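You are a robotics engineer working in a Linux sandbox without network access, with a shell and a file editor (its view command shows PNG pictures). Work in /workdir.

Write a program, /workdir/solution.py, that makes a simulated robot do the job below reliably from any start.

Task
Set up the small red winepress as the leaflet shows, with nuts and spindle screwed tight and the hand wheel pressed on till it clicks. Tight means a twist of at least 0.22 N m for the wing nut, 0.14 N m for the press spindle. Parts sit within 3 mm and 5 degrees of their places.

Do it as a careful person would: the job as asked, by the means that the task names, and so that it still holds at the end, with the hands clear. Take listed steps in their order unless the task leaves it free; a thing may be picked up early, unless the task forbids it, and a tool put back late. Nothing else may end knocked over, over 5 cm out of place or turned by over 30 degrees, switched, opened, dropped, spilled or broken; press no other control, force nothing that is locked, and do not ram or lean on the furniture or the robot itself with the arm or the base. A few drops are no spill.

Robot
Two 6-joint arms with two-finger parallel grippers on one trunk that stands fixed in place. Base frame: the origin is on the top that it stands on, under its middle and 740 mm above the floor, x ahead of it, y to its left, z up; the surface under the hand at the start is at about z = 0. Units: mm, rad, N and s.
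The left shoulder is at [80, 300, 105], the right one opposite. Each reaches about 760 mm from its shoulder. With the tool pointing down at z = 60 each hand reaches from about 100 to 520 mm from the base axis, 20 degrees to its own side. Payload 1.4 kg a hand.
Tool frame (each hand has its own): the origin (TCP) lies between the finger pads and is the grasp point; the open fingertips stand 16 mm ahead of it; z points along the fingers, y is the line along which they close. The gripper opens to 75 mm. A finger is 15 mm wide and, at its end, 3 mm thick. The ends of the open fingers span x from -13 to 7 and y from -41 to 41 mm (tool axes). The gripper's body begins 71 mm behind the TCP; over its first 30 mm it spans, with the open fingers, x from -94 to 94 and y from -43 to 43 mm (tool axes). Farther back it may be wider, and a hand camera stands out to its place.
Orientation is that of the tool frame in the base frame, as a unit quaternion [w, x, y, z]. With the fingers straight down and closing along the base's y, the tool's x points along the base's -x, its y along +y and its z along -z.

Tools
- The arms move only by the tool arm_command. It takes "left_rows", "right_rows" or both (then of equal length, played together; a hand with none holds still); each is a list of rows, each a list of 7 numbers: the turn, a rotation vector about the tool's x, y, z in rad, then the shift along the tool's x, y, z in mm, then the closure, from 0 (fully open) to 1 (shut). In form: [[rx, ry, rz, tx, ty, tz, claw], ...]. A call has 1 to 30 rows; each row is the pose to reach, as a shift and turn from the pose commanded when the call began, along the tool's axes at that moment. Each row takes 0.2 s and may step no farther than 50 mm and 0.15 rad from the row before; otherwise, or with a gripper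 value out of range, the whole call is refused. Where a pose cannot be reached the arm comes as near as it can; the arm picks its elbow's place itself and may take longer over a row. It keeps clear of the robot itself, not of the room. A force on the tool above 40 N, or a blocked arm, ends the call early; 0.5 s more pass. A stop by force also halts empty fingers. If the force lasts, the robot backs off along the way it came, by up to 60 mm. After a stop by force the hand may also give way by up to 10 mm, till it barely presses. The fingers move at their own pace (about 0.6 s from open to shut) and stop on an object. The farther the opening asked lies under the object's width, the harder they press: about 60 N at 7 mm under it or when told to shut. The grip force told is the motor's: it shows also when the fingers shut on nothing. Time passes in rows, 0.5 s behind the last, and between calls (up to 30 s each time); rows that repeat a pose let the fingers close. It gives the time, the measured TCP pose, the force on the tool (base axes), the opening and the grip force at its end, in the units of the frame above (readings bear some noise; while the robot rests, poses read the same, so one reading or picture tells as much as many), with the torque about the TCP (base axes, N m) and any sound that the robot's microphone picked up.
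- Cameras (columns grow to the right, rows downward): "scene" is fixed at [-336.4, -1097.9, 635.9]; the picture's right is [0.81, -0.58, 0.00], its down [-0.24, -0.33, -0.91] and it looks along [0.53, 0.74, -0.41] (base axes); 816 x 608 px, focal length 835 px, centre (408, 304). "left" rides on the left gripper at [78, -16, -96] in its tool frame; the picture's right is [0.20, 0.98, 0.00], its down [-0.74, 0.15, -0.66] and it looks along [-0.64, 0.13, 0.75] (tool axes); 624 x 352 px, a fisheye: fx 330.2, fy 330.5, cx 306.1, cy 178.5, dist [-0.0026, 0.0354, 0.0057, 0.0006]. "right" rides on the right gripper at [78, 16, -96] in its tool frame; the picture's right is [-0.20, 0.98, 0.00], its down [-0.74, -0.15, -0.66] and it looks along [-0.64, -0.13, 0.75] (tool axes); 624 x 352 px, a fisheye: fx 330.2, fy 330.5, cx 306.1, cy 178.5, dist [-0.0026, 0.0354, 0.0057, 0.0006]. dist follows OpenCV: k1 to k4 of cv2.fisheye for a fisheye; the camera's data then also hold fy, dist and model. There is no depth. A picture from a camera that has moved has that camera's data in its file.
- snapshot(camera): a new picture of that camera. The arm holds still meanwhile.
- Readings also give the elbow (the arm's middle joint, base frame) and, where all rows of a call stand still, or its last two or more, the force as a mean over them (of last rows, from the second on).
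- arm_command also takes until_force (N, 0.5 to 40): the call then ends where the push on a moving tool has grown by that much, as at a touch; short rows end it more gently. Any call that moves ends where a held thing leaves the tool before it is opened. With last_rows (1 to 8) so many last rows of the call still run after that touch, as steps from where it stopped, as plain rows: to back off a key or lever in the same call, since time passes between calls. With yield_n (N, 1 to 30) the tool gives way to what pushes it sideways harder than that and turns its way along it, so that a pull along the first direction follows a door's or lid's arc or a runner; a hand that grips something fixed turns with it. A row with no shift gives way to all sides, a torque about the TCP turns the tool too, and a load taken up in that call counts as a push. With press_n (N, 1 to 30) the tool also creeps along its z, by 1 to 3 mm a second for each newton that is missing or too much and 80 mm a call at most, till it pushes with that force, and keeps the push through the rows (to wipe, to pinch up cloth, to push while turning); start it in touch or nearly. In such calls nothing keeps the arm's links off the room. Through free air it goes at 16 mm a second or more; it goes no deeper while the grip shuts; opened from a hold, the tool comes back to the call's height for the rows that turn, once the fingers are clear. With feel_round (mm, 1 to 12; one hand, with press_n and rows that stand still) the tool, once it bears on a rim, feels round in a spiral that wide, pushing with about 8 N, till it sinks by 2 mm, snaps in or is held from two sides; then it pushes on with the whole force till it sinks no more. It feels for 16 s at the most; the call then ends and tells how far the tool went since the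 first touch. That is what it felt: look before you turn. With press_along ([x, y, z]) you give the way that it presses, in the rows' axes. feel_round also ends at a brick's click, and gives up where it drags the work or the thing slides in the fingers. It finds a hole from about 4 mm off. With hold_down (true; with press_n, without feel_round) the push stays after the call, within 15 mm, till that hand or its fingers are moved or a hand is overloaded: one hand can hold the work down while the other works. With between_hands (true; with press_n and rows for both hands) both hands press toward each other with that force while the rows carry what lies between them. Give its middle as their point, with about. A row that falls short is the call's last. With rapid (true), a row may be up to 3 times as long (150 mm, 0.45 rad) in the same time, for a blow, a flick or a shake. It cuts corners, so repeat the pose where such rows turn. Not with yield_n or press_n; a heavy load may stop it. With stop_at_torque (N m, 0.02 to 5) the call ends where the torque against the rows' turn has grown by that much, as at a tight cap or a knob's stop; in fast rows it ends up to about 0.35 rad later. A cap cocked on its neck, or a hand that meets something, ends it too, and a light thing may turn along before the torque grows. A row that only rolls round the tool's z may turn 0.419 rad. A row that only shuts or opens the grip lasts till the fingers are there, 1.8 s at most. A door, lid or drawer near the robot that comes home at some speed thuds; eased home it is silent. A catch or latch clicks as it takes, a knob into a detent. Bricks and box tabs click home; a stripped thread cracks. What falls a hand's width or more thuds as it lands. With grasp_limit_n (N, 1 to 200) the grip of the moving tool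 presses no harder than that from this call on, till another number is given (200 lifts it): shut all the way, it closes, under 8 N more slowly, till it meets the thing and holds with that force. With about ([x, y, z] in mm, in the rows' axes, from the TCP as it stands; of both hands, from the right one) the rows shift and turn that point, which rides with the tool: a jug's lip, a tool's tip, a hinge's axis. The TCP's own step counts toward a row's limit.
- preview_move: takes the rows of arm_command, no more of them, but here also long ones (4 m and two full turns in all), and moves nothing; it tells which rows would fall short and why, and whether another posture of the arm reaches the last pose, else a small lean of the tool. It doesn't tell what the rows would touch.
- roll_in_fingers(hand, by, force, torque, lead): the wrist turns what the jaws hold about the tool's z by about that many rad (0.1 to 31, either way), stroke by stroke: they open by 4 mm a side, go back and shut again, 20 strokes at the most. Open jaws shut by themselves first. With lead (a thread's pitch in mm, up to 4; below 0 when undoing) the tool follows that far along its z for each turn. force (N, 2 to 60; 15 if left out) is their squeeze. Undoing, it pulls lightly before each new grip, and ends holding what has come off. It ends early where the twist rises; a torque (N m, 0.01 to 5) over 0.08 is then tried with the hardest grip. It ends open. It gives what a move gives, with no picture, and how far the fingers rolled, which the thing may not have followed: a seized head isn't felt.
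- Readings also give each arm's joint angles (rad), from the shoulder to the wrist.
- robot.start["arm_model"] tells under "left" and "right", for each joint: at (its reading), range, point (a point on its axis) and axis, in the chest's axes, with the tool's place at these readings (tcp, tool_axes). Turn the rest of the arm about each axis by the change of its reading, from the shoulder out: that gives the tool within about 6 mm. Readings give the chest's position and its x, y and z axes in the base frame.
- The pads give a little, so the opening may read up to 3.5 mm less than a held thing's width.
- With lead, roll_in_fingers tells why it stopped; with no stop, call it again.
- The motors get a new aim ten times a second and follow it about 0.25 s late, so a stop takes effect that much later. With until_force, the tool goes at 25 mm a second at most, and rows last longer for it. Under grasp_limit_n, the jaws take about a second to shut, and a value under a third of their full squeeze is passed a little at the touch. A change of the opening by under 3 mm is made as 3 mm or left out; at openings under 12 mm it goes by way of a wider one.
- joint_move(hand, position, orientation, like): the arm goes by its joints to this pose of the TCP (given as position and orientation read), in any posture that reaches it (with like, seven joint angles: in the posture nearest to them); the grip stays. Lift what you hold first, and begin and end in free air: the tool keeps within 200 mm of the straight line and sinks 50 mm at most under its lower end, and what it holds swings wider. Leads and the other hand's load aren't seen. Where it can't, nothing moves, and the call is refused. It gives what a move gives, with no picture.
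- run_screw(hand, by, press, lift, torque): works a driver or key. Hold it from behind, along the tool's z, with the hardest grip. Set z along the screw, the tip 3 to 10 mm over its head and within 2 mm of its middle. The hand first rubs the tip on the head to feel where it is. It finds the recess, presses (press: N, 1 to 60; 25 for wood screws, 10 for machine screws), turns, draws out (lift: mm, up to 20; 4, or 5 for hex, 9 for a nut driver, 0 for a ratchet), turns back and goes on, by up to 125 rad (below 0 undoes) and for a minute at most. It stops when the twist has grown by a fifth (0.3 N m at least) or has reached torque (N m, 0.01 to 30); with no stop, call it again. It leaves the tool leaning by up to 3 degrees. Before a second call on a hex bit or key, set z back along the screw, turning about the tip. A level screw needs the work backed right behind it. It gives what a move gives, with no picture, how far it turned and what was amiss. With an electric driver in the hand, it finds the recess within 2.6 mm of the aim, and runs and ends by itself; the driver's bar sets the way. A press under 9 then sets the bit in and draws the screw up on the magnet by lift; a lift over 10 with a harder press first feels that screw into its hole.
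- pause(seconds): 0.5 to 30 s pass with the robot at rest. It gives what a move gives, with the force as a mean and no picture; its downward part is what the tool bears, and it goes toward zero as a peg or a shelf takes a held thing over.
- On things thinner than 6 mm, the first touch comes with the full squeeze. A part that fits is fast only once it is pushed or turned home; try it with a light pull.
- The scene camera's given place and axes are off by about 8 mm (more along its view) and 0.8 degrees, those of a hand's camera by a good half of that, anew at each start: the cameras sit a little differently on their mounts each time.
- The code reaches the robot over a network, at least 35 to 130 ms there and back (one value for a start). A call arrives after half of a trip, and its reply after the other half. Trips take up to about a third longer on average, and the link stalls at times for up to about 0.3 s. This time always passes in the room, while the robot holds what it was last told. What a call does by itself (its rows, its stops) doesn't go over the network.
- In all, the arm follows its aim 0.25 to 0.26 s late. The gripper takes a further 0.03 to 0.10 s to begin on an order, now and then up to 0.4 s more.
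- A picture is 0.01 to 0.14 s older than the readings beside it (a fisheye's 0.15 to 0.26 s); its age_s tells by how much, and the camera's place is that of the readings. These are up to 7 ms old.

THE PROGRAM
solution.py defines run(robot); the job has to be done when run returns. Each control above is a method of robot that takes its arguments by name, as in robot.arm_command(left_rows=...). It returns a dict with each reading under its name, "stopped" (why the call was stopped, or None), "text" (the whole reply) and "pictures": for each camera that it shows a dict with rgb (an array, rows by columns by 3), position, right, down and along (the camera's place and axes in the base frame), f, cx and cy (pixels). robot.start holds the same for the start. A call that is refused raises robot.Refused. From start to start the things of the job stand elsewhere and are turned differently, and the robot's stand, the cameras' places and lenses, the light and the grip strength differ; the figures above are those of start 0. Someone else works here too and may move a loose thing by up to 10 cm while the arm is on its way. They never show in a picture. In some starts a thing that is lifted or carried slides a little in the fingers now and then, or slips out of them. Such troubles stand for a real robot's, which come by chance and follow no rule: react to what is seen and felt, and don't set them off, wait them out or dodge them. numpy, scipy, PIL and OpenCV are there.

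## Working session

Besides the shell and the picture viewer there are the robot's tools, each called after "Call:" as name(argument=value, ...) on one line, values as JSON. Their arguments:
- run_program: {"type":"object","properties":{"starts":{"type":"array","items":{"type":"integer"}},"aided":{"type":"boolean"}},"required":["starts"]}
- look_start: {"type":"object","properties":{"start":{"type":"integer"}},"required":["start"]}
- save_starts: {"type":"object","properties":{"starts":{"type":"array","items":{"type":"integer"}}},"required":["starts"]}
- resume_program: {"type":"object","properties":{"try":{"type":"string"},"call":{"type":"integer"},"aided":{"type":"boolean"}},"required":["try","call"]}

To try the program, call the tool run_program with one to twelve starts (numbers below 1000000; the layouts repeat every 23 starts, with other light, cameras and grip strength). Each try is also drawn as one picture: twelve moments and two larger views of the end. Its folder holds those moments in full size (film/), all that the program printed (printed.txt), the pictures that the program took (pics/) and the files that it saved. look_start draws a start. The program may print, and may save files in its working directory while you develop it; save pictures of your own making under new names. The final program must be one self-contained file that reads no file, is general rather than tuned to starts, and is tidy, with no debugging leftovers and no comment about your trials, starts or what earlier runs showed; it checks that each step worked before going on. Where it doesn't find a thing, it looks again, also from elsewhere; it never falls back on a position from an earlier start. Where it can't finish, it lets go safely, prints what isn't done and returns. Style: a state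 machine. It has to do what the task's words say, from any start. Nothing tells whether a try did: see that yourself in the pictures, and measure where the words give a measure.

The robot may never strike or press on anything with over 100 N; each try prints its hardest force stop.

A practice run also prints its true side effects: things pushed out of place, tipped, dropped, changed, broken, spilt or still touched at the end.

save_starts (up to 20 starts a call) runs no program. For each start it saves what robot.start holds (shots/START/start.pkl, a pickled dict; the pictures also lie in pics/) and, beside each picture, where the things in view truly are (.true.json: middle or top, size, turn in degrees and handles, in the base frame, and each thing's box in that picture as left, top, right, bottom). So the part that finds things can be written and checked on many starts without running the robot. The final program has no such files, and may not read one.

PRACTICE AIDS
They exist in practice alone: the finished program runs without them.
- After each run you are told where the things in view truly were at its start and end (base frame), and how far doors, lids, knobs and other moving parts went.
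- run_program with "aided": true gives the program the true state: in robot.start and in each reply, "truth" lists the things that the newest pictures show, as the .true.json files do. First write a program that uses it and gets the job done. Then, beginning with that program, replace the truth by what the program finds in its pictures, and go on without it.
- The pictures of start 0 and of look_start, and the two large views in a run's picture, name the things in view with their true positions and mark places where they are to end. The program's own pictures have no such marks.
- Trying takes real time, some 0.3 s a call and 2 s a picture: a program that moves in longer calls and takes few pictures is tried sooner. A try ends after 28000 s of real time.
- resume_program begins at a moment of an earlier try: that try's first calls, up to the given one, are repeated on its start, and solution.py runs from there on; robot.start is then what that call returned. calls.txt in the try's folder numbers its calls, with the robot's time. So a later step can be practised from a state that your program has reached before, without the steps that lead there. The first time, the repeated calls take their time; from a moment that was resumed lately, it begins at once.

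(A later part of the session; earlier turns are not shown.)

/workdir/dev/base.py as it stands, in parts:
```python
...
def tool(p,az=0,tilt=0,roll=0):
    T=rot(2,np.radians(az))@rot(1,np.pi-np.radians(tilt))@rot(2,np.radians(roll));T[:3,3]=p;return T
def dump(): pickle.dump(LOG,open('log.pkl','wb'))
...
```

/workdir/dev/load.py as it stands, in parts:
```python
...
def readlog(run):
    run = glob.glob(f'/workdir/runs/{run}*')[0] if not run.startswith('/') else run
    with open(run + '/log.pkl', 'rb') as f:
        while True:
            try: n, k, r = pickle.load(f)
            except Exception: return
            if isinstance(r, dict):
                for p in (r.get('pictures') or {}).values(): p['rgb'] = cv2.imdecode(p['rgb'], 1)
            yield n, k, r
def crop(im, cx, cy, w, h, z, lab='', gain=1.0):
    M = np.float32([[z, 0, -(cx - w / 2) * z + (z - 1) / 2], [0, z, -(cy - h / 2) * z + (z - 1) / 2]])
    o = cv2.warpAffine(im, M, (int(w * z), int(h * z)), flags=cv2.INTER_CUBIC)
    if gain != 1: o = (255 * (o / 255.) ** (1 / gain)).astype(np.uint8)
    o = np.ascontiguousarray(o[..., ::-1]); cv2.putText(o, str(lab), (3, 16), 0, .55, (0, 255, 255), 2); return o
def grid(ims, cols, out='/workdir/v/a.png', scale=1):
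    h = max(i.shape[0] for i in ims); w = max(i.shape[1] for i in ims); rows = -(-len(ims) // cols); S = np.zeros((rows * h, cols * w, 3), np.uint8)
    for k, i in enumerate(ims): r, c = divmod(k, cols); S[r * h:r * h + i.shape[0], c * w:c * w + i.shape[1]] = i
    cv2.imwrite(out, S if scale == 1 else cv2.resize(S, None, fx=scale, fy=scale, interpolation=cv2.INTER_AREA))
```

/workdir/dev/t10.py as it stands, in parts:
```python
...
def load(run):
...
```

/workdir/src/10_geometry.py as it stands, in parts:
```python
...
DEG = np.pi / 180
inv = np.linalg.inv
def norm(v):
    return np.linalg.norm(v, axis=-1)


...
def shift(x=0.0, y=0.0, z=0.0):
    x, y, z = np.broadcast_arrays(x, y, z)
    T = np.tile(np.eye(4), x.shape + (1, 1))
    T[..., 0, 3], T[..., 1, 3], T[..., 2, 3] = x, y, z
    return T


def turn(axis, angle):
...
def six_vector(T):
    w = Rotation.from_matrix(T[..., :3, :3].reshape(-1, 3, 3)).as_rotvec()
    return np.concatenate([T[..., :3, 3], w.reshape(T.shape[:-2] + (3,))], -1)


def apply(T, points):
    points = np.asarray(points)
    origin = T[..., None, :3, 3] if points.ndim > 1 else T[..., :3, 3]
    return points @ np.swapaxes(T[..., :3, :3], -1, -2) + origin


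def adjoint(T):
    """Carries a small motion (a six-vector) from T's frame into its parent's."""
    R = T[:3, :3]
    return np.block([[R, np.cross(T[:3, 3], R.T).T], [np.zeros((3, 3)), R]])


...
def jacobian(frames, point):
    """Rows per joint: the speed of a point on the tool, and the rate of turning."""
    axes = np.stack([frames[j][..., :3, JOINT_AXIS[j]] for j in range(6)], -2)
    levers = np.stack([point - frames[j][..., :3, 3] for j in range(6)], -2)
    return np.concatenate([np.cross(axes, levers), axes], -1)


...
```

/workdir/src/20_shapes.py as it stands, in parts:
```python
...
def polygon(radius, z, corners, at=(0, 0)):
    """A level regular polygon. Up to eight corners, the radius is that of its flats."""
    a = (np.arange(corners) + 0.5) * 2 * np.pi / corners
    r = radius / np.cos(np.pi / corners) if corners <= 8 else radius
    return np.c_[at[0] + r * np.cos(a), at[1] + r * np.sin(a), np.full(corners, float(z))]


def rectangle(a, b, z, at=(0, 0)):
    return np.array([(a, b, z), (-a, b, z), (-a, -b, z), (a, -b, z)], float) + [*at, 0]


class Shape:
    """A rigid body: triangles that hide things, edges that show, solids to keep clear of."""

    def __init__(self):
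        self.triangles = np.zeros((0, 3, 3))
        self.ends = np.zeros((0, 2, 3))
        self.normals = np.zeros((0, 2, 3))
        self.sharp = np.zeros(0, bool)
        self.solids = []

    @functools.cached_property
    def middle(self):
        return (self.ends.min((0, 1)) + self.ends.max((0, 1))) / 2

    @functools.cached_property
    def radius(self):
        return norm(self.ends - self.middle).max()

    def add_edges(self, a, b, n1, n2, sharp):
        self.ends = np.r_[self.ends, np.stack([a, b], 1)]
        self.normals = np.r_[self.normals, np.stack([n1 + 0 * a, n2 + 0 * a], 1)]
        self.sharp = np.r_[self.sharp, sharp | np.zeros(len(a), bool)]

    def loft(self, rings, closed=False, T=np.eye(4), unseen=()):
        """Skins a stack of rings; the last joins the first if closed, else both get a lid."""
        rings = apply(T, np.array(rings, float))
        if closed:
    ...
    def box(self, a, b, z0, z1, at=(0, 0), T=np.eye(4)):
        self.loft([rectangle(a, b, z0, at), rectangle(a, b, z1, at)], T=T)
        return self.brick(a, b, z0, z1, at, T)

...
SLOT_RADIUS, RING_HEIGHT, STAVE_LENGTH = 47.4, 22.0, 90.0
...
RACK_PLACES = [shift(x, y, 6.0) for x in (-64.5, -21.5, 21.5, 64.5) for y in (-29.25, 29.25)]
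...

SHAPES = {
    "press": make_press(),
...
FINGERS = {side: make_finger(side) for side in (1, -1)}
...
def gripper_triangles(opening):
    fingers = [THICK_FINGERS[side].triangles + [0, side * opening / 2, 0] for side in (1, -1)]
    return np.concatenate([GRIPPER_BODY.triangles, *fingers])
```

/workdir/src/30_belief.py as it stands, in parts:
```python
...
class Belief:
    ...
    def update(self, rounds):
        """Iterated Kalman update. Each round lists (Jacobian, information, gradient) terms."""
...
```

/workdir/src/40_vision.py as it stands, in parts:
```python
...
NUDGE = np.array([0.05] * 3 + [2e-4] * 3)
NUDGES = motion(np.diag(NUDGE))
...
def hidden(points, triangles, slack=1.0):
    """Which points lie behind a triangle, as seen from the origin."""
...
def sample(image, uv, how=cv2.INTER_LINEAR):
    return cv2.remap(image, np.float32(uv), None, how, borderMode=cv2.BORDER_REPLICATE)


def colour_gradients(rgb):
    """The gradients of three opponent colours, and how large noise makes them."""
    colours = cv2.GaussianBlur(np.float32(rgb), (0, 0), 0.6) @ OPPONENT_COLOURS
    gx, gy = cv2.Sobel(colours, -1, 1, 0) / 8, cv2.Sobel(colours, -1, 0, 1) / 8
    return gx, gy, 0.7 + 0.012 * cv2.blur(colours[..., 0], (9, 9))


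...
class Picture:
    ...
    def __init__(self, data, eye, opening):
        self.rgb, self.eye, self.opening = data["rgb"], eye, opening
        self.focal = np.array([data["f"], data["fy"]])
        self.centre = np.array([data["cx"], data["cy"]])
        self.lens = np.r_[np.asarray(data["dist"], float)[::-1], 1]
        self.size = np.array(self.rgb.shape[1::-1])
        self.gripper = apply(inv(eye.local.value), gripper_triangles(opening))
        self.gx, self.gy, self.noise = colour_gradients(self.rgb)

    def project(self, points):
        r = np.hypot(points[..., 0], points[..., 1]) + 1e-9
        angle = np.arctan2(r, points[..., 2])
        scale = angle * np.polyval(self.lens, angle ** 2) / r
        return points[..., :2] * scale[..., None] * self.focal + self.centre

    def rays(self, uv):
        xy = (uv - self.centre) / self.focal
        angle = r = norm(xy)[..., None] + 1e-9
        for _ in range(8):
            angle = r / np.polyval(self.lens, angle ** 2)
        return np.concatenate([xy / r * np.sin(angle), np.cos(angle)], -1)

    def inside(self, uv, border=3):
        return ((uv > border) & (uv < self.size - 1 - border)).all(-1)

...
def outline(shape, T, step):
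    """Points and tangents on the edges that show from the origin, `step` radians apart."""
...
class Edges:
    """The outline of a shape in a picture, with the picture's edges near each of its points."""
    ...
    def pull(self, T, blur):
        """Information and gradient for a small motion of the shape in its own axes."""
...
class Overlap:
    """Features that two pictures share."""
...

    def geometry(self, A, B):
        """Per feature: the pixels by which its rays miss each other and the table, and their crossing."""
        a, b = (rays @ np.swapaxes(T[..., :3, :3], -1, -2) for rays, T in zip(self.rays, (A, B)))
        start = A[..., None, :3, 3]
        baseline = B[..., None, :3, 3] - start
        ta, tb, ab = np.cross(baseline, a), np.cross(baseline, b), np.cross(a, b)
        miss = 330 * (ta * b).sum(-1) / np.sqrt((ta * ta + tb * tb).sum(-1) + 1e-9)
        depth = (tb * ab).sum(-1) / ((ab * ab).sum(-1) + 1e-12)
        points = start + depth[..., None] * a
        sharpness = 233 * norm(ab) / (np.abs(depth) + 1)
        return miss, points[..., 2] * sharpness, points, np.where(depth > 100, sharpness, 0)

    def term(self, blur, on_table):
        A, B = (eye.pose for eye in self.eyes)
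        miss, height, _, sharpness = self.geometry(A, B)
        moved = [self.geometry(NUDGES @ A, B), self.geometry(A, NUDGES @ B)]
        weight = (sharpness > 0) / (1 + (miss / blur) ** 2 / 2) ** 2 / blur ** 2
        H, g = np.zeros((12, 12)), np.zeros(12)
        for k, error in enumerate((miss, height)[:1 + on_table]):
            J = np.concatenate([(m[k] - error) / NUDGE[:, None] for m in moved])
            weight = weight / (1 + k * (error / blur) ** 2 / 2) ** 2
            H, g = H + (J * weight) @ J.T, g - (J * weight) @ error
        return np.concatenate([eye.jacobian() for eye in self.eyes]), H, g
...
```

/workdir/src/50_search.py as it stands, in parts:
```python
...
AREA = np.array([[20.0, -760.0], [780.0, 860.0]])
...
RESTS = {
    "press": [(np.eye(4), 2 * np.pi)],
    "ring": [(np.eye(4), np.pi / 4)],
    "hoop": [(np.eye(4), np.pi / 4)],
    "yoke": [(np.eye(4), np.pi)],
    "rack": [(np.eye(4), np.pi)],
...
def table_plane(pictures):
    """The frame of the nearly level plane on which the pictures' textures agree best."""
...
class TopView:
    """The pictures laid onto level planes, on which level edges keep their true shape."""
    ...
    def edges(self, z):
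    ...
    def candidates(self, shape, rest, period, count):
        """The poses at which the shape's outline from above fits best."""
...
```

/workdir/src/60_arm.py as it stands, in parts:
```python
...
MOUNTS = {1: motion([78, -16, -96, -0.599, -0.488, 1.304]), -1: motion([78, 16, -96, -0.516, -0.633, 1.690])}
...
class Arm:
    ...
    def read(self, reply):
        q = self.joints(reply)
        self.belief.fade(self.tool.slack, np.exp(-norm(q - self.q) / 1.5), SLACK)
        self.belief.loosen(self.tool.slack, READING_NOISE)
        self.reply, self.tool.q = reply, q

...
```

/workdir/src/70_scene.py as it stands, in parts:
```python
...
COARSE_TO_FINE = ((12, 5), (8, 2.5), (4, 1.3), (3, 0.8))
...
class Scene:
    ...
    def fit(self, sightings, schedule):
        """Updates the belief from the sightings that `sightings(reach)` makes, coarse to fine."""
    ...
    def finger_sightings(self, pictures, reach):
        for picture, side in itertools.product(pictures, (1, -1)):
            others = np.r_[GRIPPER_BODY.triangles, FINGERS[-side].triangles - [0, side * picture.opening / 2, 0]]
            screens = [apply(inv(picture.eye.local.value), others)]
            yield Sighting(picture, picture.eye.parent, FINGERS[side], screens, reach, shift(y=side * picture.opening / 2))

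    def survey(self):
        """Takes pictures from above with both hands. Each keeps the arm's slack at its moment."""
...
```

Call:
run_program(starts=[1,10,13,14,21,40], aided=true)

```text
start 1: the program ran to its end; ended at 97 s after 46 calls; force stops 0; side effects: none; picture: runs/008_start1/film.png
truly, at the start (base frame, mm): juice beaker middle [139.0, 94.0, 20.0], turned 93.0 degrees; stave ring middle [488.0, 545.0, 11.0], turned -90.0 degrees; oak stave middle [320.0, 591.0, 51.0], turned -109.0 degrees; oak stave middle [305.0, 550.0, 51.0], turned -109.0 degrees; oak stave middle [291.0, 510.0, 51.0], turned -109.0 degrees; oak stave middle [277.0, 469.0, 51.0], turned -109.0 degrees; oak stave middle [374.0, 572.0, 51.0], turned -109.0 degrees; oak stave middle [360.0, 531.0, 51.0], turned -109.0 degrees; oak stave middle [346.0, 491.0, 51.0], turned -109.0 degrees; oak stave middle [332.0, 450.0, 51.0], turned -109.0 degrees; basket hoop middle [539.0, 709.0, 9.0], turned -86.0 degrees; pomace parcel middle [284.0, -93.0, 18.0], turned 60.0 degrees; oak plunger middle [525.0, -130.0, 33.0], turned -93.0 degrees; press yoke middle [120.0, 477.0, 7.0], turned -154.0 degrees; wing nut middle [285.0, 47.0, 9.0], turned -89.0 degrees; wing nut middle [594.0, -29.0, 9.0], turned 130.0 degrees
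truly, at the end (base frame, mm): juice beaker middle [139.0, 94.0, 20.0], turned 93.0 degrees; stave ring middle [488.0, 545.0, 11.0], turned -90.0 degrees; oak stave middle [320.0, 591.0, 51.0], turned -109.0 degrees; oak stave middle [305.0, 550.0, 51.0], turned -109.0 degrees; oak stave middle [291.0, 510.0, 51.0], turned -109.0 degrees; oak stave middle [277.0, 469.0, 51.0], turned -109.0 degrees; oak stave middle [374.0, 572.0, 51.0], turned -109.0 degrees; oak stave middle [360.0, 531.0, 51.0], turned -109.0 degrees; oak stave middle [346.0, 491.0, 51.0], turned -109.0 degrees; oak stave middle [332.0, 450.0, 51.0], turned -109.0 degrees; basket hoop middle [539.0, 709.0, 9.0], turned -86.0 degrees; pomace parcel middle [284.0, -93.0, 18.0], turned 60.0 degrees; oak plunger middle [525.0, -130.0, 33.0], turned -93.0 degrees; press yoke middle [120.0, 477.0, 7.0], turned -154.0 degrees; wing nut middle [285.0, 47.0, 9.0], turned -89.0 degrees; wing nut middle [594.0, -29.0, 9.0], turned 130.0 degrees

start 10: the program ran to its end; ended at 95 s after 46 calls; force stops 0; side effects: none; picture: runs/008_start10/film.png
truly, at the start (base frame, mm): juice beaker middle [195.0, -371.0, 20.0], turned 115.0 degrees; stave ring middle [458.0, 171.0, 11.0], turned -81.0 degrees; oak stave middle [214.0, 306.0, 51.0], turned -119.0 degrees; oak stave middle [193.0, 268.0, 51.0], turned -119.0 degrees; oak stave middle [172.0, 230.0, 51.0], turned -119.0 degrees; oak stave middle [152.0, 193.0, 51.0], turned -119.0 degrees; oak stave middle [265.0, 277.0, 51.0], turned -119.0 degrees; oak stave middle [244.0, 240.0, 51.0], turned -119.0 degrees; oak stave middle [223.0, 202.0, 51.0], turned -119.0 degrees; oak stave middle [202.0, 165.0, 51.0],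 turned -119.0 degrees; basket hoop middle [603.0, 296.0, 9.0], turned 95.0 degrees; pomace parcel middle [578.0, -373.0, 18.0], turned 51.0 degrees; oak plunger middle [397.0, -303.0, 33.0], turned -40.0 degrees; press yoke middle [350.0, 50.0, 7.0], turned -178.0 degrees; wing nut middle [479.0, -418.0, 9.0], turned 151.0 degrees; wing nut middle [478.0, -116.0, 9.0], turned -173.0 degrees
truly, at the end (base frame, mm): juice beaker middle [195.0, -371.0, 20.0], turned 115.0 degrees; stave ring middle [458.0, 171.0, 11.0], turned -81.0 degrees; oak stave middle [214.0, 306.0, 51.0], turned -119.0 degrees; oak stave middle [193.0, 268.0, 51.0], turned -119.0 degrees; oak stave middle [172.0, 230.0, 51.0], turned -119.0 degrees; oak stave middle [152.0, 193.0, 51.0], turned -119.0 degrees; oak stave middle [265.0, 277.0, 51.0], turned -119.0 degrees; oak stave middle [244.0, 240.0, 51.0], turned -119.0 degrees; oak stave middle [223.0, 202.0, 51.0], turned -119.0 degrees; oak stave middle [202.0, 165.0, 51.0], turned -119.0 degrees; basket hoop middle [603.0, 296.0, 9.0], turned 95.0 degrees; pomace parcel middle [578.0, -373.0, 18.0], turned 51.0 degrees; oak plunger middle [397.0, -303.0, 33.0], turned -40.0 degrees; press yoke middle [350.0, 50.0, 7.0], turned -178.0 degrees; wing nut middle [479.0, -418.0, 9.0], turned 151.0 degrees; wing nut middle [478.0, -116.0, 9.0], turned -173.0 degrees

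start 13: the program ran to its end; ended at 99 s after 46 calls; force stops 0; side effects: none; picture: runs/008_start13/film.png
truly, at the start (base frame, mm): juice beaker middle [250.0, 25.0, 20.0], turned -101.0 degrees; stave ring middle [549.0, 546.0, 11.0], turned -79.0 degrees; oak stave middle [307.0, 569.0, 51.0], turned -93.0 degrees; oak stave middle [305.0, 526.0, 51.0], turned -93.0 degrees; oak stave middle [303.0, 483.0, 51.0], turned -93.0 degrees; oak stave middle [300.0, 440.0, 51.0], turned -93.0 degrees; oak stave middle [365.0, 566.0, 51.0], turned -93.0 degrees; oak stave middle [363.0, 523.0, 51.0], turned -93.0 degrees; oak stave middle [360.0, 480.0, 51.0], turned -93.0 degrees; oak stave middle [358.0, 437.0, 51.0], turned -93.0 degrees; basket hoop middle [645.0, 704.0, 9.0], turned -71.0 degrees; pomace parcel middle [490.0, 188.0, 18.0], turned 61.0 degrees; oak plunger middle [475.0, 17.0, 33.0], turned -94.0 degrees; press yoke middle [150.0, 422.0, 7.0], turned 81.0 degrees; wing nut middle [490.0, -157.0, 9.0], turned 118.0 degrees; wing nut middle [155.0, -95.0, 9.0], turned -90.0 degrees
truly, at the end (base frame, mm): juice beaker middle [250.0, 25.0, 20.0], turned -101.0 degrees; stave ring middle [549.0, 546.0, 11.0], turned -79.0 degrees; oak stave middle [307.0, 569.0, 51.0], turned -93.0 degrees; oak stave middle [305.0, 526.0, 51.0], turned -93.0 degrees; oak stave middle [303.0, 483.0, 51.0], turned -93.0 degrees; oak stave middle [300.0, 440.0, 51.0], turned -93.0 degrees; oak stave middle [365.0, 566.0, 51.0], turned -93.0 degrees; oak stave middle [363.0, 523.0, 51.0], turned -93.0 degrees; oak stave middle [360.0, 480.0, 51.0], turned -93.0 degrees; oak stave middle [358.0, 437.0, 51.0], turned -93.0 degrees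; basket hoop middle [645.0, 704.0, 9.0], turned -71.0 degrees; pomace parcel middle [490.0, 188.0, 18.0], turned 61.0 degrees; oak plunger middle [475.0, 17.0, 33.0], turned -94.0 degrees; press yoke middle [150.0, 422.0, 7.0], turned 81.0 degrees; wing nut middle [490.0, -157.0, 9.0], turned 118.0 degrees; wing nut middle [155.0, -95.0, 9.0], turned -90.0 degrees

start 14: the program ran to its end; ended at 95 s after 46 calls; force stops 0; side effects: none; picture: runs/008_start14/film.png
truly, at the start (base frame, mm): juice beaker middle [491.0, 193.0, 20.0], turned -49.0 degrees; stave ring middle [528.0, 546.0, 11.0], turned -177.0 degrees; oak stave middle [249.0, 629.0, 51.0], turned -110.0 degrees; oak stave middle [234.0, 589.0, 51.0], turned -110.0 degrees; oak stave middle [219.0, 549.0, 51.0], turned -110.0 degrees; oak stave middle [204.0, 508.0, 51.0], turned -110.0 degrees; oak stave middle [304.0, 609.0, 51.0], turned -110.0 degrees; oak stave middle [289.0, 569.0, 51.0], turned -110.0 degrees; oak stave middle [274.0, 528.0, 51.0], turned -110.0 degrees; oak stave middle [259.0, 488.0, 51.0], turned -110.0 degrees; basket hoop middle [523.0, 718.0, 9.0], turned -151.0 degrees; pomace parcel middle [482.0, -104.0, 18.0], turned 21.0 degrees; oak plunger middle [119.0, 64.0, 33.0], turned -95.0 degrees; press yoke middle [475.0, 352.0, 7.0], turned -95.0 degrees; wing nut middle [667.0, -35.0, 9.0], turned 78.0 degrees; wing nut middle [602.0, -63.0, 9.0], turned -161.0 degrees
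truly, at the end (base frame, mm): juice beaker middle [491.0, 193.0, 20.0], turned -49.0 degrees; stave ring middle [528.0, 546.0, 11.0], turned -177.0 degrees; oak stave middle [249.0, 629.0, 51.0], turned -110.0 degrees; oak stave middle [234.0, 589.0, 51.0], turned -110.0 degrees; oak stave middle [219.0, 549.0, 51.0], turned -110.0 degrees; oak stave middle [204.0, 508.0, 51.0], turned -110.0 degrees; oak stave middle [304.0, 609.0, 51.0], turned -110.0 degrees; oak stave middle [289.0, 569.0, 51.0], turned -110.0 degrees; oak stave middle [274.0, 528.0, 51.0], turned -110.0 degrees; oak stave middle [259.0, 488.0, 51.0], turned -110.0 degrees; basket hoop middle [523.0, 718.0, 9.0], turned -151.0 degrees; pomace parcel middle [482.0, -104.0, 18.0], turned 21.0 degrees; oak plunger middle [119.0, 64.0, 33.0], turned -95.0 degrees; press yoke middle [475.0, 352.0, 7.0], turned -95.0 degrees; wing nut middle [667.0, -35.0, 9.0], turned 78.0 degrees; wing nut middle [602.0, -63.0, 9.0], turned -161.0 degrees

start 21: the program ran to its end; ended at 97 s after 46 calls; force stops 0; side effects: none; picture: runs/008_start21/film.png
truly, at the start (base frame, mm): juice beaker middle [498.0, -231.0, 20.0], turned 143.0 degrees; stave ring middle [136.0, -51.0, 11.0], turned 178.0 degrees; oak stave middle [255.0, 282.0, 51.0], turned -92.0 degrees; oak stave middle [253.0, 239.0, 51.0], turned -92.0 degrees; oak stave middle [252.0, 197.0, 51.0], turned -92.0 degrees; oak stave middle [250.0, 154.0, 51.0], turned -92.0 degrees; oak stave middle [313.0, 280.0, 51.0], turned -92.0 degrees; oak stave middle [311.0, 237.0, 51.0], turned -92.0 degrees; oak stave middle [310.0, 194.0, 51.0], turned -92.0 degrees; oak stave middle [308.0, 151.0, 51.0], turned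 -92.0 degrees; basket hoop middle [555.0, 162.0, 9.0], turned -123.0 degrees; pomace parcel middle [174.0, -362.0, 18.0], turned -114.0 degrees; oak plunger middle [369.0, -359.0, 33.0], turned -126.0 degrees; press yoke middle [412.0, 12.0, 7.0], turned -170.0 degrees; wing nut middle [468.0, -562.0, 9.0], turned -7.0 degrees; wing nut middle [209.0, -458.0, 9.0], turned -30.0 degrees
truly, at the end (base frame, mm): juice beaker middle [498.0, -231.0, 20.0], turned 143.0 degrees; stave ring middle [136.0, -51.0, 11.0], turned 178.0 degrees; oak stave middle [255.0, 282.0, 51.0], turned -92.0 degrees; oak stave middle [253.0, 239.0, 51.0], turned -92.0 degrees; oak stave middle [252.0, 197.0, 51.0], turned -92.0 degrees; oak stave middle [250.0, 154.0, 51.0], turned -92.0 degrees; oak stave middle [313.0, 280.0, 51.0], turned -92.0 degrees; oak stave middle [311.0, 237.0, 51.0], turned -92.0 degrees; oak stave middle [310.0, 194.0, 51.0], turned -92.0 degrees; oak stave middle [308.0, 151.0, 51.0], turned -92.0 degrees; basket hoop middle [555.0, 162.0, 9.0], turned -123.0 degrees; pomace parcel middle [174.0, -362.0, 18.0], turned -114.0 degrees; oak plunger middle [369.0, -359.0, 33.0], turned -126.0 degrees; press yoke middle [412.0, 12.0, 7.0], turned -170.0 degrees; wing nut middle [468.0, -562.0, 9.0], turned -7.0 degrees; wing nut middle [209.0, -458.0, 9.0], turned -30.0 degrees

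start 40: the program ran to its end; ended at 98 s after 46 calls; force stops 0; side effects: none; picture: runs/008_start40/film.png
truly, at the start (base frame, mm): juice beaker middle [158.0, -212.0, 20.0], turned 173.0 degrees; stave ring middle [451.0, 184.0, 11.0], turned -66.0 degrees; oak stave middle [170.0, 267.0, 51.0], turned -55.0 degrees; oak stave middle [195.0, 231.0, 51.0], turned -55.0 degrees; oak stave middle [219.0, 196.0, 51.0], turned -55.0 degrees; oak stave middle [244.0, 161.0, 51.0], turned -55.0 degrees; oak stave middle [218.0, 300.0, 51.0], turned -55.0 degrees; oak stave middle [243.0, 264.0, 51.0], turned -55.0 degrees; oak stave middle [267.0, 229.0, 51.0], turned -55.0 degrees; oak stave middle [292.0, 194.0, 51.0], turned -55.0 degrees; basket hoop middle [501.0, 359.0, 9.0], turned -152.0 degrees; pomace parcel middle [232.0, -397.0, 18.0], turned 19.0 degrees; oak plunger middle [518.0, -508.0, 33.0], turned 80.0 degrees; press yoke middle [217.0, 58.0, 7.0], turned 3.0 degrees; wing nut middle [491.0, -126.0, 9.0], turned 159.0 degrees; wing nut middle [459.0, -375.0, 9.0], turned 60.0 degrees
truly, at the end (base frame, mm): juice beaker middle [158.0, -212.0, 20.0], turned 173.0 degrees; stave ring middle [451.0, 184.0, 11.0], turned -66.0 degrees; oak stave middle [170.0, 267.0, 51.0], turned -55.0 degrees; oak stave middle [195.0, 231.0, 51.0], turned -55.0 degrees; oak stave middle [219.0, 196.0, 51.0], turned -55.0 degrees; oak stave middle [244.0, 161.0, 51.0], turned -55.0 degrees; oak stave middle [218.0, 300.0, 51.0], turned -55.0 degrees; oak stave middle [243.0, 264.0, 51.0], turned -55.0 degrees; oak stave middle [267.0, 229.0, 51.0], turned -55.0 degrees; oak stave middle [292.0, 194.0, 51.0], turned -55.0 degrees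; basket hoop middle [501.0, 359.0, 9.0], turned -152.0 degrees; pomace parcel middle [232.0, -397.0, 18.0], turned 19.0 degrees; oak plunger middle [518.0, -508.0, 33.0], turned 80.0 degrees; press yoke middle [217.0, 58.0, 7.0], turned 3.0 degrees; wing nut middle [491.0, -126.0, 9.0], turned 159.0 degrees; wing nut middle [459.0, -375.0, 9.0], turned 60.0 degrees
```

```bash
cd /workdir; for d in runs/008*; do echo $d $(stat -c '%w' $d/log.pkl | cut -c12-19) $(stat -c '%y' $d/log.pkl | cut -c12-19); done
```

```text
runs/008_start1 13:35:07 13:36:43
runs/008_start10 13:35:07 13:36:40
runs/008_start13 13:35:07 13:36:43
runs/008_start14 13:35:06 13:36:39
runs/008_start21 13:35:32 13:37:05
runs/008_start40 13:35:33 13:37:06
```

```bash
cd /workdir && cat >> src/70_scene.py <<'E'

    def calibrate(self, pictures):
        """Finds the arms' errors from the fingers, from shared features and from the table's plane."""
        self.fit(lambda reach: self.finger_sightings(pictures, reach), ((24, 10),) + COARSE_TO_FINE)
        for picture in pictures:
            picture.place_gripper()
        features = {picture: picture.features() for picture in pictures}
        overlaps = [Overlap(a, b, features) for a, b in itertools.combinations(pictures, 2)]
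        overlaps = [overlap for overlap in overlaps if overlap.rays.shape[1] >= 8]
        self.belief.update([overlap.term(blur) for overlap in overlaps] for blur in (30, 20, 12, 8, 5, 3, 2, 1, 1))
        table = table_plane(pictures)
        for arm in self.arms:
            arm.tool.parent.local.value = inv(table) @ arm.tool.parent.pose
        return overlaps
E
python3 - <<'E'
s=open('/workdir/src/40_vision.py').read()
s=s.replace('''        self.gripper = apply(inv(eye.local.value), gripper_triangles(opening))
        self.gx, self.gy, self.noise = colour_gradients(self.rgb)
''','''        self.gx, self.gy, self.noise = colour_gradients(self.rgb)
        self.place_gripper()

    def place_gripper(self):
        self.gripper = apply(inv(self.eye.local.value), gripper_triangles(self.opening))
''')
a=s.index('    def geometry(self, A, B):')
s=s[:a]+'''    def geometry(self, A, B):
        """Per feature: the pixels by which its rays miss each other, where they cross and how sharply."""
        a, b = (rays @ np.swapaxes(T[..., :3, :3], -1, -2) for rays, T in zip(self.rays, (A, B)))
        start = A[..., None, :3, 3]
        baseline = B[..., None, :3, 3] - start
        ta, tb, ab = np.cross(baseline, a), np.cross(baseline, b), np.cross(a, b)
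        miss = 330 * (ta * b).sum(-1) / np.sqrt((ta * ta + tb * tb).sum(-1) + 1e-9)
        depth = (tb * ab).sum(-1) / ((ab * ab).sum(-1) + 1e-12)
        return miss, start + depth[..., None] * a, np.where(depth > 100, norm(ab), 0)

    def term(self, blur):
        A, B = (eye.pose for eye in self.eyes)
        miss, _, crossing = self.geometry(A, B)
        J = np.concatenate([(self.geometry(*moved)[0] - miss) / NUDGE[:, None]
                            for moved in ((NUDGES @ A, B), (A, NUDGES @ B))])
        weighted = J * (crossing > 0) / (1 + (miss / blur) ** 2 / 2) ** 2 / blur ** 2
        return np.concatenate([eye.jacobian() for eye in self.eyes]), weighted @ J.T, -weighted @ miss

    def points(self):
        miss, points, crossing = self.geometry(*(eye.pose for eye in self.eyes))
        return points[(np.abs(miss) < 0.8) & (crossing > 0.2)]
'''
open('/workdir/src/40_vision.py','w').write(s)
s=open('/workdir/src/50_search.py').read()
s+='''

class Guess:
    """A shape at a pose on the table, fitted to pictures and judged by them."""

    def __init__(self, kind, shape, pose, pictures, screens):
        self.kind, self.shape, self.pose = kind, shape, pose
        views = [(picture, inv(picture.eye.pose)) for picture in pictures]
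        for reach, blur in ((6, 2.5), (4, 1.2), (3, 0.8)):
            found = [(Edges(picture, shape, into @ self.pose, screens[picture], reach), into) for picture, into in views]
            found = [(edges, into) for edges, into in found if edges.share > 0.4 and edges.count > 8]
            found = sorted(found, key=lambda pair: -pair[0].count)[:5]
            views = [(edges.picture, into) for edges, into in found]
            for _ in range(3 if found else 0):
                self.slide(found, blur)
        self.support, self.tint = 0.0, np.zeros(3)
        if found:
            agreement = np.concatenate([edges.agreement(into @ self.pose, 0.8) for edges, into in found])
            self.support = agreement.sum() / (len(agreement) + 10)
            self.tint = np.median([self.tint_in(picture, into, screens[picture]) for picture, into in views], 0)

    @property
    def middle(self):
        return apply(self.pose, self.shape.middle)

    def slide(self, found, blur):
        frame = shift(*self.middle)
        ways = adjoint(inv(self.pose) @ frame)[:, [0, 1, 5]]
        H, g = map(sum, zip(*(edges.pull(into @ self.pose, blur) for edges, into in found)))
        step = np.linalg.solve(ways.T @ H @ ways + np.diag([0.05, 0.05, 30]), ways.T @ g)
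        self.pose = frame @ shift(*step[:2]) @ turn(2, step[2]) @ inv(frame) @ self.pose

    def tint_in(self, picture, into, screens):
        """Redness, yellowness, and brightness against the ground around."""
        T = into @ self.pose
        skin = apply(T, self.shape.skin)
        ground = apply(into, polygon(self.shape.radius + 8, 0, 40, self.middle[:2]))
        colours = []
        for points in (skin, ground):
            shown = picture.inside(picture.project(points))
            for triangles in [apply(T, self.shape.triangles), *screens]:
                shown[shown] = ~hidden(points[shown], triangles)
            uv = picture.project(points[shown] if shown.any() else points)
            colours.append(np.log(np.median(sample(picture.rgb, uv[None])[0], 0) + 20.0))
        (red, green, blue), ground = colours
        return red - green, green - blue, green - ground[1]
'''
open('/workdir/src/50_search.py','w').write(s)
s=open('/workdir/src/20_shapes.py').read()
s=s.replace('''    def add_edges(self''','''    @functools.cached_property
    def skin(self):
        """Points spread evenly over the surface."""
        a, b, c = np.swapaxes(self.triangles, 0, 1)
        areas = np.cumsum(norm(np.cross(b - a, c - a)))
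        faces = np.searchsorted(areas, (np.arange(150) + 0.5) / 150 * areas[-1])
        return np.einsum("pk,pkd->pd", np.random.default_rng(0).dirichlet([1, 1, 1], 150), self.triangles[faces])

    def add_edges(self''',1)
s=s.replace('''SHAPES = {''','''def make_full_rack():
    rack = Shape().box(85.9, 54, 0, 25.7)
    for place in RACK_PLACES:
        rack.box(6, 13, 20, STAVE_LENGTH, T=place)
    return rack


FULL_RACK = make_full_rack()
SHAPES = {''')
open('/workdir/src/20_shapes.py','w').write(s)
E
cat >> dev/load.py <<'E'
class Replay:
    class Refused(Exception): pass
    class End(BaseException): pass
    def __init__(s, run, stop=1e9):
        s.it = readlog(run); s.start = next(s.it)[2]; s.truth = {}; s.n = 0; s.stop = stop; s.note(s.start)
    def note(s, r):
        for t in r.get('truth') or []: s.truth[(t['name'].split()[-1], *t['centre'][:2])] = t
    def __getattr__(s, name):
        if name.startswith('__'): raise AttributeError(name)
        def call(**k):
            s.n += 1
            n, k0, r = next(s.it, (None,) * 3)
            if n != name or s.n > s.stop: raise s.End(f'call {s.n}: {name} vs {n}')
            if isinstance(r, str): raise s.Refused(r)
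            s.note(r); return r
        return call
def draw(pic, items, z=2, gain=1.2, box=None, lab=''):
    x0, y0, w, h = box or (0, 0, *pic.size); im = crop(pic.rgb, x0 + w / 2, y0 + h / 2, w, h, z, lab, gain)
    for i, (sh, T) in enumerate(items):
        P, _ = outline(sh, T, 5 / z / 330); P = apply(T, P); P = P[pic.inside(pic.project(P))]
        for j, (o, U) in enumerate(items):
            if j != i: P = P[~hidden(P, apply(U, o.triangles))]
        for u, v in (pic.project(P) - [x0, y0] + .5) * z - .5: cv2.rectangle(im, (int(u), int(v)), (int(u) + 1, int(v) + (z > 2)), (0, 255, 0), -1)
    return im
def items(sc, pic):
    into = inv(pic.eye.pose); M = inv(pic.eye.local.value)
    return [(t.shape, into @ t.pose) for t in sc.things if t.known] + [(FINGERS[s], M @ shift(y=s * pic.opening / 2)) for s in (1, -1)]
E
cat > dev/t12.py <<'E'
exec(open('/workdir/dev/load.py').read())
out=[]
for run in sys.argv[2:]:
    r=Replay(run);sc=Scene(r);pics=sc.survey();t0=time.time();sc.calibrate(pics);t1=time.time()
    print(run,[six_vector(inv(MOUNTS[a.side])@a.eye.local.value)*[1,1,1,57,57,57] for a in sc.arms],np.std([p.eye.parent.slack.value for p in pics],0)/DEG)
    top=TopView(pics,AREA);screens={p:[p.gripper] for p in pics}
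    for kind,rests in RESTS.items():
        if kind=='stave':continue
        sh=FULL_RACK if kind=='rack' else SHAPES[kind]
        for s,T in top.candidates(sh,*rests[0],10 if kind in('nut','spindle','parcel','wheel','beaker') else 2):
            g=Guess(kind,sh,T,pics,screens);near=[k[0] for k in r.truth if np.hypot(*(g.middle[:2]-k[1:]))<20]
            out.append((run,kind,s,g.support,g.tint,g.middle,near))
    print(t1-t0,time.time()-t1)
pickle.dump(out,open(sys.argv[1],'wb'))
E
export OMP_NUM_THREADS=1 OPENBLAS_NUM_THREADS=1
python3 dev/t12.py /tmp/a.pkl 008_start1 008_start10 008_start13 > /tmp/a.txt 2>&1 & python3 dev/t12.py /tmp/b.pkl 008_start14 008_start21 008_start40; wait; cat /tmp/a.txt
python3 - <<'E'
import pickle,numpy as np
np.set_printoptions(precision=2,suppress=True)
O=pickle.load(open('/tmp/a.pkl','rb'))+pickle.load(open('/tmp/b.pkl','rb'))
for kind in dict.fromkeys(o[1] for o in O):
    print(kind)
    for run in dict.fromkeys(o[0] for o in O):
        L=sorted([o for o in O if o[:2]==(run,kind)],key=lambda o:-o[3]-(kind in o[6]))[:{'nut':4,'spindle':3,'parcel':3,'wheel':3,'beaker':2}.get(kind,1)]
        print(' ',run[9:],' | '.join(f"{'*' if kind in o[6] else ''}{o[2]:.0f} {o[3]:.2f} {o[4][0]:.2f},{o[4][1]:.2f},{o[4][2]:.2f}" for o in L))
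E
```

```text
008_start14 [array([ 0.88,  1.05,  2.13, -0.2 ,  0.45, -0.26]), array([ 4.35, -3.78,  7.19,  0.05, -0.5 ,  0.41])] [0.11 0.05 0.07 0.12 0.14 0.12]
9.72971487045288 8.483125448226929
008_start21 [array([-1.72, -1.54, -1.44, -0.22,  0.46, -0.06]), array([-0.15, -4.3 , -2.73, -0.26, -0.62,  0.5 ])] [0.12 0.05 0.05 0.11 0.13 0.14]
9.282561540603638 8.490425109863281
008_start40 [array([-1.04,  3.04, -4.08,  0.12,  0.58, -0.01]), array([-1.1 , -3.35,  2.13,  0.13, -0.24,  0.03])] [0.12 0.05 0.05 0.1  0.17 0.12]
8.666947364807129 8.252818822860718
008_start1 [array([-3.97,  0.08,  5.17, -0.72,  0.32, -0.5 ]), array([-2.33, -3.69, -2.58, -0.22, -0.4 ,  0.01])] [0.13 0.06 0.08 0.14 0.18 0.13]
9.675264596939087 8.499351263046265
008_start10 [array([-3.97,  0.08,  5.17, -0.72,  0.32, -0.5 ]), array([-2.33, -3.69, -2.58, -0.22, -0.4 ,  0.01])] [0.13 0.06 0.08 0.14 0.18 0.13]
9.500172138214111 8.28909707069397
008_start13 [array([-3.31, -3.11,  5.95, -0.71,  0.58, -0.73]), array([ 1.19,  0.89, -2.74, -0.42, -0.55, -0.06])] [0.11 0.05 0.05 0.14 0.15 0.12]
9.209425210952759 8.14333438873291
press
  1 27 0.46 0.37,0.24,-0.50
  10 27 0.46 0.37,0.24,-0.50
  13 28 0.58 0.36,0.31,-0.46
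  14 31 0.61 0.42,0.31,-0.48
  21 29 0.57 0.48,0.13,-0.58
  40 25 0.54 0.40,0.26,-0.45
ring
  1 *30 0.63 0.01,0.17,-0.86
  10 *30 0.63 0.01,0.17,-0.86
  13 *29 0.55 0.13,0.23,-0.72
  14 *33 0.65 0.12,0.16,-0.74
  21 *28 0.63 0.07,0.10,-0.74
  40 *30 0.67 0.10,0.21,-0.84
hoop
  1 *38 0.82 0.56,0.14,-0.63
  10 *38 0.82 0.56,0.14,-0.63
  13 *36 0.61 0.75,0.17,-0.72
  14 *37 0.80 0.72,0.18,-0.70
  21 *31 0.76 0.64,0.09,-0.65
  40 *36 0.73 0.46,0.10,-0.33
yoke
  1 *40 0.72 0.42,0.08,-0.34
  10 *40 0.72 0.42,0.08,-0.34
  13 *43 0.72 0.49,0.14,-0.55
  14 *44 0.73 0.62,0.13,-0.59
  21 *35 0.68 0.45,-0.01,-0.38
  40 *25 0.48 0.59,0.08,-0.55
rack
  1 19 0.46 0.24,0.46,-0.55
  10 19 0.46 0.24,0.46,-0.55
  13 20 0.39 0.22,0.42,-0.28
  14 24 0.56 0.26,0.43,-0.49
  21 18 0.54 0.23,0.35,-0.41
  40 13 0.45 0.23,0.42,-0.40
block
  1 57 0.71 0.16,0.34,-0.09
  10 57 0.71 0.16,0.34,-0.09
  13 55 0.69 0.20,0.35,0.07
  14 52 0.71 0.17,0.31,-0.07
  21 58 0.60 0.08,0.22,0.11
  40 56 0.57 0.16,0.33,0.00
beaker
  1 *46 0.46 0.12,0.27,-0.24 | 45 0.42 0.03,0.09,-0.63
  10 *46 0.46 0.12,0.27,-0.24 | 45 0.42 0.03,0.09,-0.63
  13 *48 0.68 0.16,0.29,-0.15 | 13 0.43 0.03,0.04,-0.03
  14 *48 0.47 0.21,0.23,-0.31 | 34 0.41 -0.01,0.00,0.09
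  21 *48 0.45 0.11,0.17,-0.26 | 37 0.40 0.20,0.05,-0.17
  40 *41 0.52 0.14,0.26,-0.10 | 33 0.35 0.35,0.21,-0.22
parcel
  1 *27 0.43 0.14,0.30,0.01 | 49 0.48 -0.00,0.11,-0.49 | 38 0.47 0.15,0.29,-0.22
  10 *27 0.43 0.14,0.30,0.01 | 49 0.48 -0.00,0.11,-0.49 | 38 0.47 0.15,0.29,-0.22
  13 *31 0.38 0.15,0.34,0.08 | 34 0.47 0.17,0.31,-0.11 | 27 0.42 0.00,0.00,0.26
  14 *26 0.52 0.14,0.30,-0.03 | 33 0.43 0.20,0.23,-0.32 | 24 0.39 -0.03,-0.04,0.22
  21 *35 0.44 0.09,0.21,-0.06 | 36 0.42 0.11,0.20,-0.25 | 43 0.37 0.12,0.09,-0.14
  40 *38 0.36 0.15,0.32,0.09 | 42 0.51 0.16,0.27,-0.11 | 40 0.38 0.25,0.15,-0.13
plunger
  1 *35 0.60 0.23,0.44,-0.21
  10 *35 0.60 0.23,0.44,-0.21
  13 *36 0.63 0.25,0.50,-0.21
  14 *32 0.70 0.25,0.47,-0.29
  21 *34 0.54 0.19,0.34,-0.24
  40 *43 0.73 0.27,0.45,-0.21
wheel
  1 44 0.71 0.01,0.06,-0.68 | 31 0.48 0.32,0.11,-0.22 | 18 0.27 0.23,0.46,0.01
  10 44 0.71 0.01,0.06,-0.68 | 31 0.48 0.32,0.11,-0.22 | 18 0.27 0.23,0.46,0.01
  13 31 0.60 0.08,0.17,-0.66 | 27 0.39 0.37,0.17,-0.23 | 21 0.28 -0.11,-0.07,-0.03
  14 38 0.70 0.05,0.08,-0.71 | 23 0.36 0.32,0.18,-0.20 | 31 0.35 -0.14,-0.09,0.01
  21 40 0.67 -0.02,0.05,-0.68 | 36 0.55 0.33,0.01,-0.29 | 18 0.28 0.19,0.37,-0.01
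  40 34 0.63 0.08,0.06,-0.66 | 33 0.47 0.34,0.21,-0.24 | 16 0.28 0.28,0.47,-0.02
nut
  1 *22 0.41 0.17,0.56,-0.12 | *21 0.33 0.22,0.59,-0.38 | 24 0.33 0.05,0.45,0.09 | 26 0.30 0.08,0.40,0.09
  10 *22 0.41 0.17,0.56,-0.12 | *21 0.33 0.22,0.59,-0.38 | 24 0.33 0.05,0.45,0.09 | 26 0.30 0.08,0.40,0.09
  13 25 0.32 0.10,0.47,-0.09 | 25 0.31 -0.06,-0.02,-0.13 | 24 0.29 -0.06,-0.02,-0.15 | 21 0.23 0.11,0.38,0.11
  14 22 0.35 -0.10,-0.07,-0.25 | 26 0.34 -0.10,-0.08,-0.27 | 26 0.33 -0.09,-0.06,-0.15 | 30 0.30 -0.10,-0.09,-0.29
  21 *31 0.55 0.09,0.35,-0.01 | *25 0.52 0.03,0.38,-0.01 | 19 0.36 0.41,0.08,-0.26 | 23 0.31 -0.04,0.20,-0.01
  40 *23 0.51 0.22,0.61,-0.12 | *22 0.37 0.25,0.58,-0.16 | 26 0.33 0.12,0.43,0.19 | 23 0.31 0.12,0.42,0.06
spindle
  1 16 0.31 0.13,0.18,-0.41 | 15 0.23 0.20,0.47,-0.23 | 12 0.23 0.11,0.19,-0.16
  10 16 0.31 0.13,0.18,-0.41 | 15 0.23 0.20,0.47,-0.23 | 12 0.23 0.11,0.19,-0.16
  13 13 0.27 0.03,0.06,-0.49 | 14 0.26 -0.19,0.11,-0.19 | 15 0.22 -0.09,-0.02,0.01
  14 14 0.25 0.04,0.06,-0.46 | 13 0.22 -0.14,-0.07,0.00 | 14 0.18 0.77,0.16,-0.65
  21 15 0.36 0.06,0.11,-0.28 | 11 0.24 0.06,0.13,-0.05 | 11 0.21 -0.16,-0.13,-0.02
  40 *18 0.31 0.14,0.21,-0.29 | 12 0.23 0.17,0.33,0.02 | 15 0.23 -0.15,-0.10,0.08
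```

```bash
cd /workdir && sed -i "s|run = glob.glob(f'/workdir/runs/{run}\*')\[0\] if not run.startswith('/') else run|run = '/workdir/runs/' + run|" dev/load.py && cat > dev/t13.py <<'E'
exec(open('/workdir/dev/load.py').read())
ims=[]
for run in sys.argv[1:]:
    r=Replay(run);sc=Scene(r);pics=sc.survey();sc.calibrate(pics)
    top=TopView(pics,AREA);screens={p:[p.gripper] for p in pics}
    g=max((Guess('spindle',SHAPES['spindle'],T,pics,screens) for s,T in top.candidates(SHAPES['spindle'],*RESTS['spindle'][0],10)),key=lambda g:g.support)
    for k in [k for k in r.truth if k[0]=='nut']+[('spindle',*g.middle[:2])]:
        V=[]
        for p in pics:
            P=apply(inv(p.eye.pose),np.array([[k[1],k[2],9.]]));uv=p.project(P)
            if p.inside(uv,15)[0] and not hidden(P,p.gripper)[0]: V.append((norm(P)[0],uv[0],p))
        V.sort(key=lambda v:v[0]);print(run,k,r.truth.get(k,{}).get('size'),r.truth.get(k,{}).get('tilt'),len(V))
        for d,uv,p in (V*3)[:3]: ims.append(draw(p,[(g.shape,inv(p.eye.pose)@g.pose)] if k[0]=='spindle' else [],2.5,1.2,(uv[0]-40,uv[1]-40,80,80),f'{d:.0f}'))
grid(ims,9)
E
python3 dev/t13.py 008_start13 008_start14 008_start1
```

```text
008_start13 ('nut', 490.0, -157.0) [38.0, 17.0, 22.0] 90 7
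008_start13 ('nut', 155.0, -95.0) [38.0, 17.0, 22.0] 90 8
008_start13 ('spindle', np.float64(582.13401305842), np.float64(527.3828037476666)) None None 8
008_start14 ('nut', 667.0, -35.0) [38.0, 17.0, 22.0] 90 13
008_start14 ('nut', 602.0, -63.0) [38.0, 17.0, 22.0] 90 12
008_start14 ('spindle', np.float64(562.1435324344039), np.float64(518.4802257915555)) None None 8
008_start1 ('nut', 285.0, 47.0) [38.0, 17.0, 22.0] 90 10
008_start1 ('nut', 594.0, -29.0) [38.0, 17.0, 22.0] 90 13
008_start1 ('spindle', np.float64(480.08294770896566), np.float64(473.27832070725657)) None None 7
```

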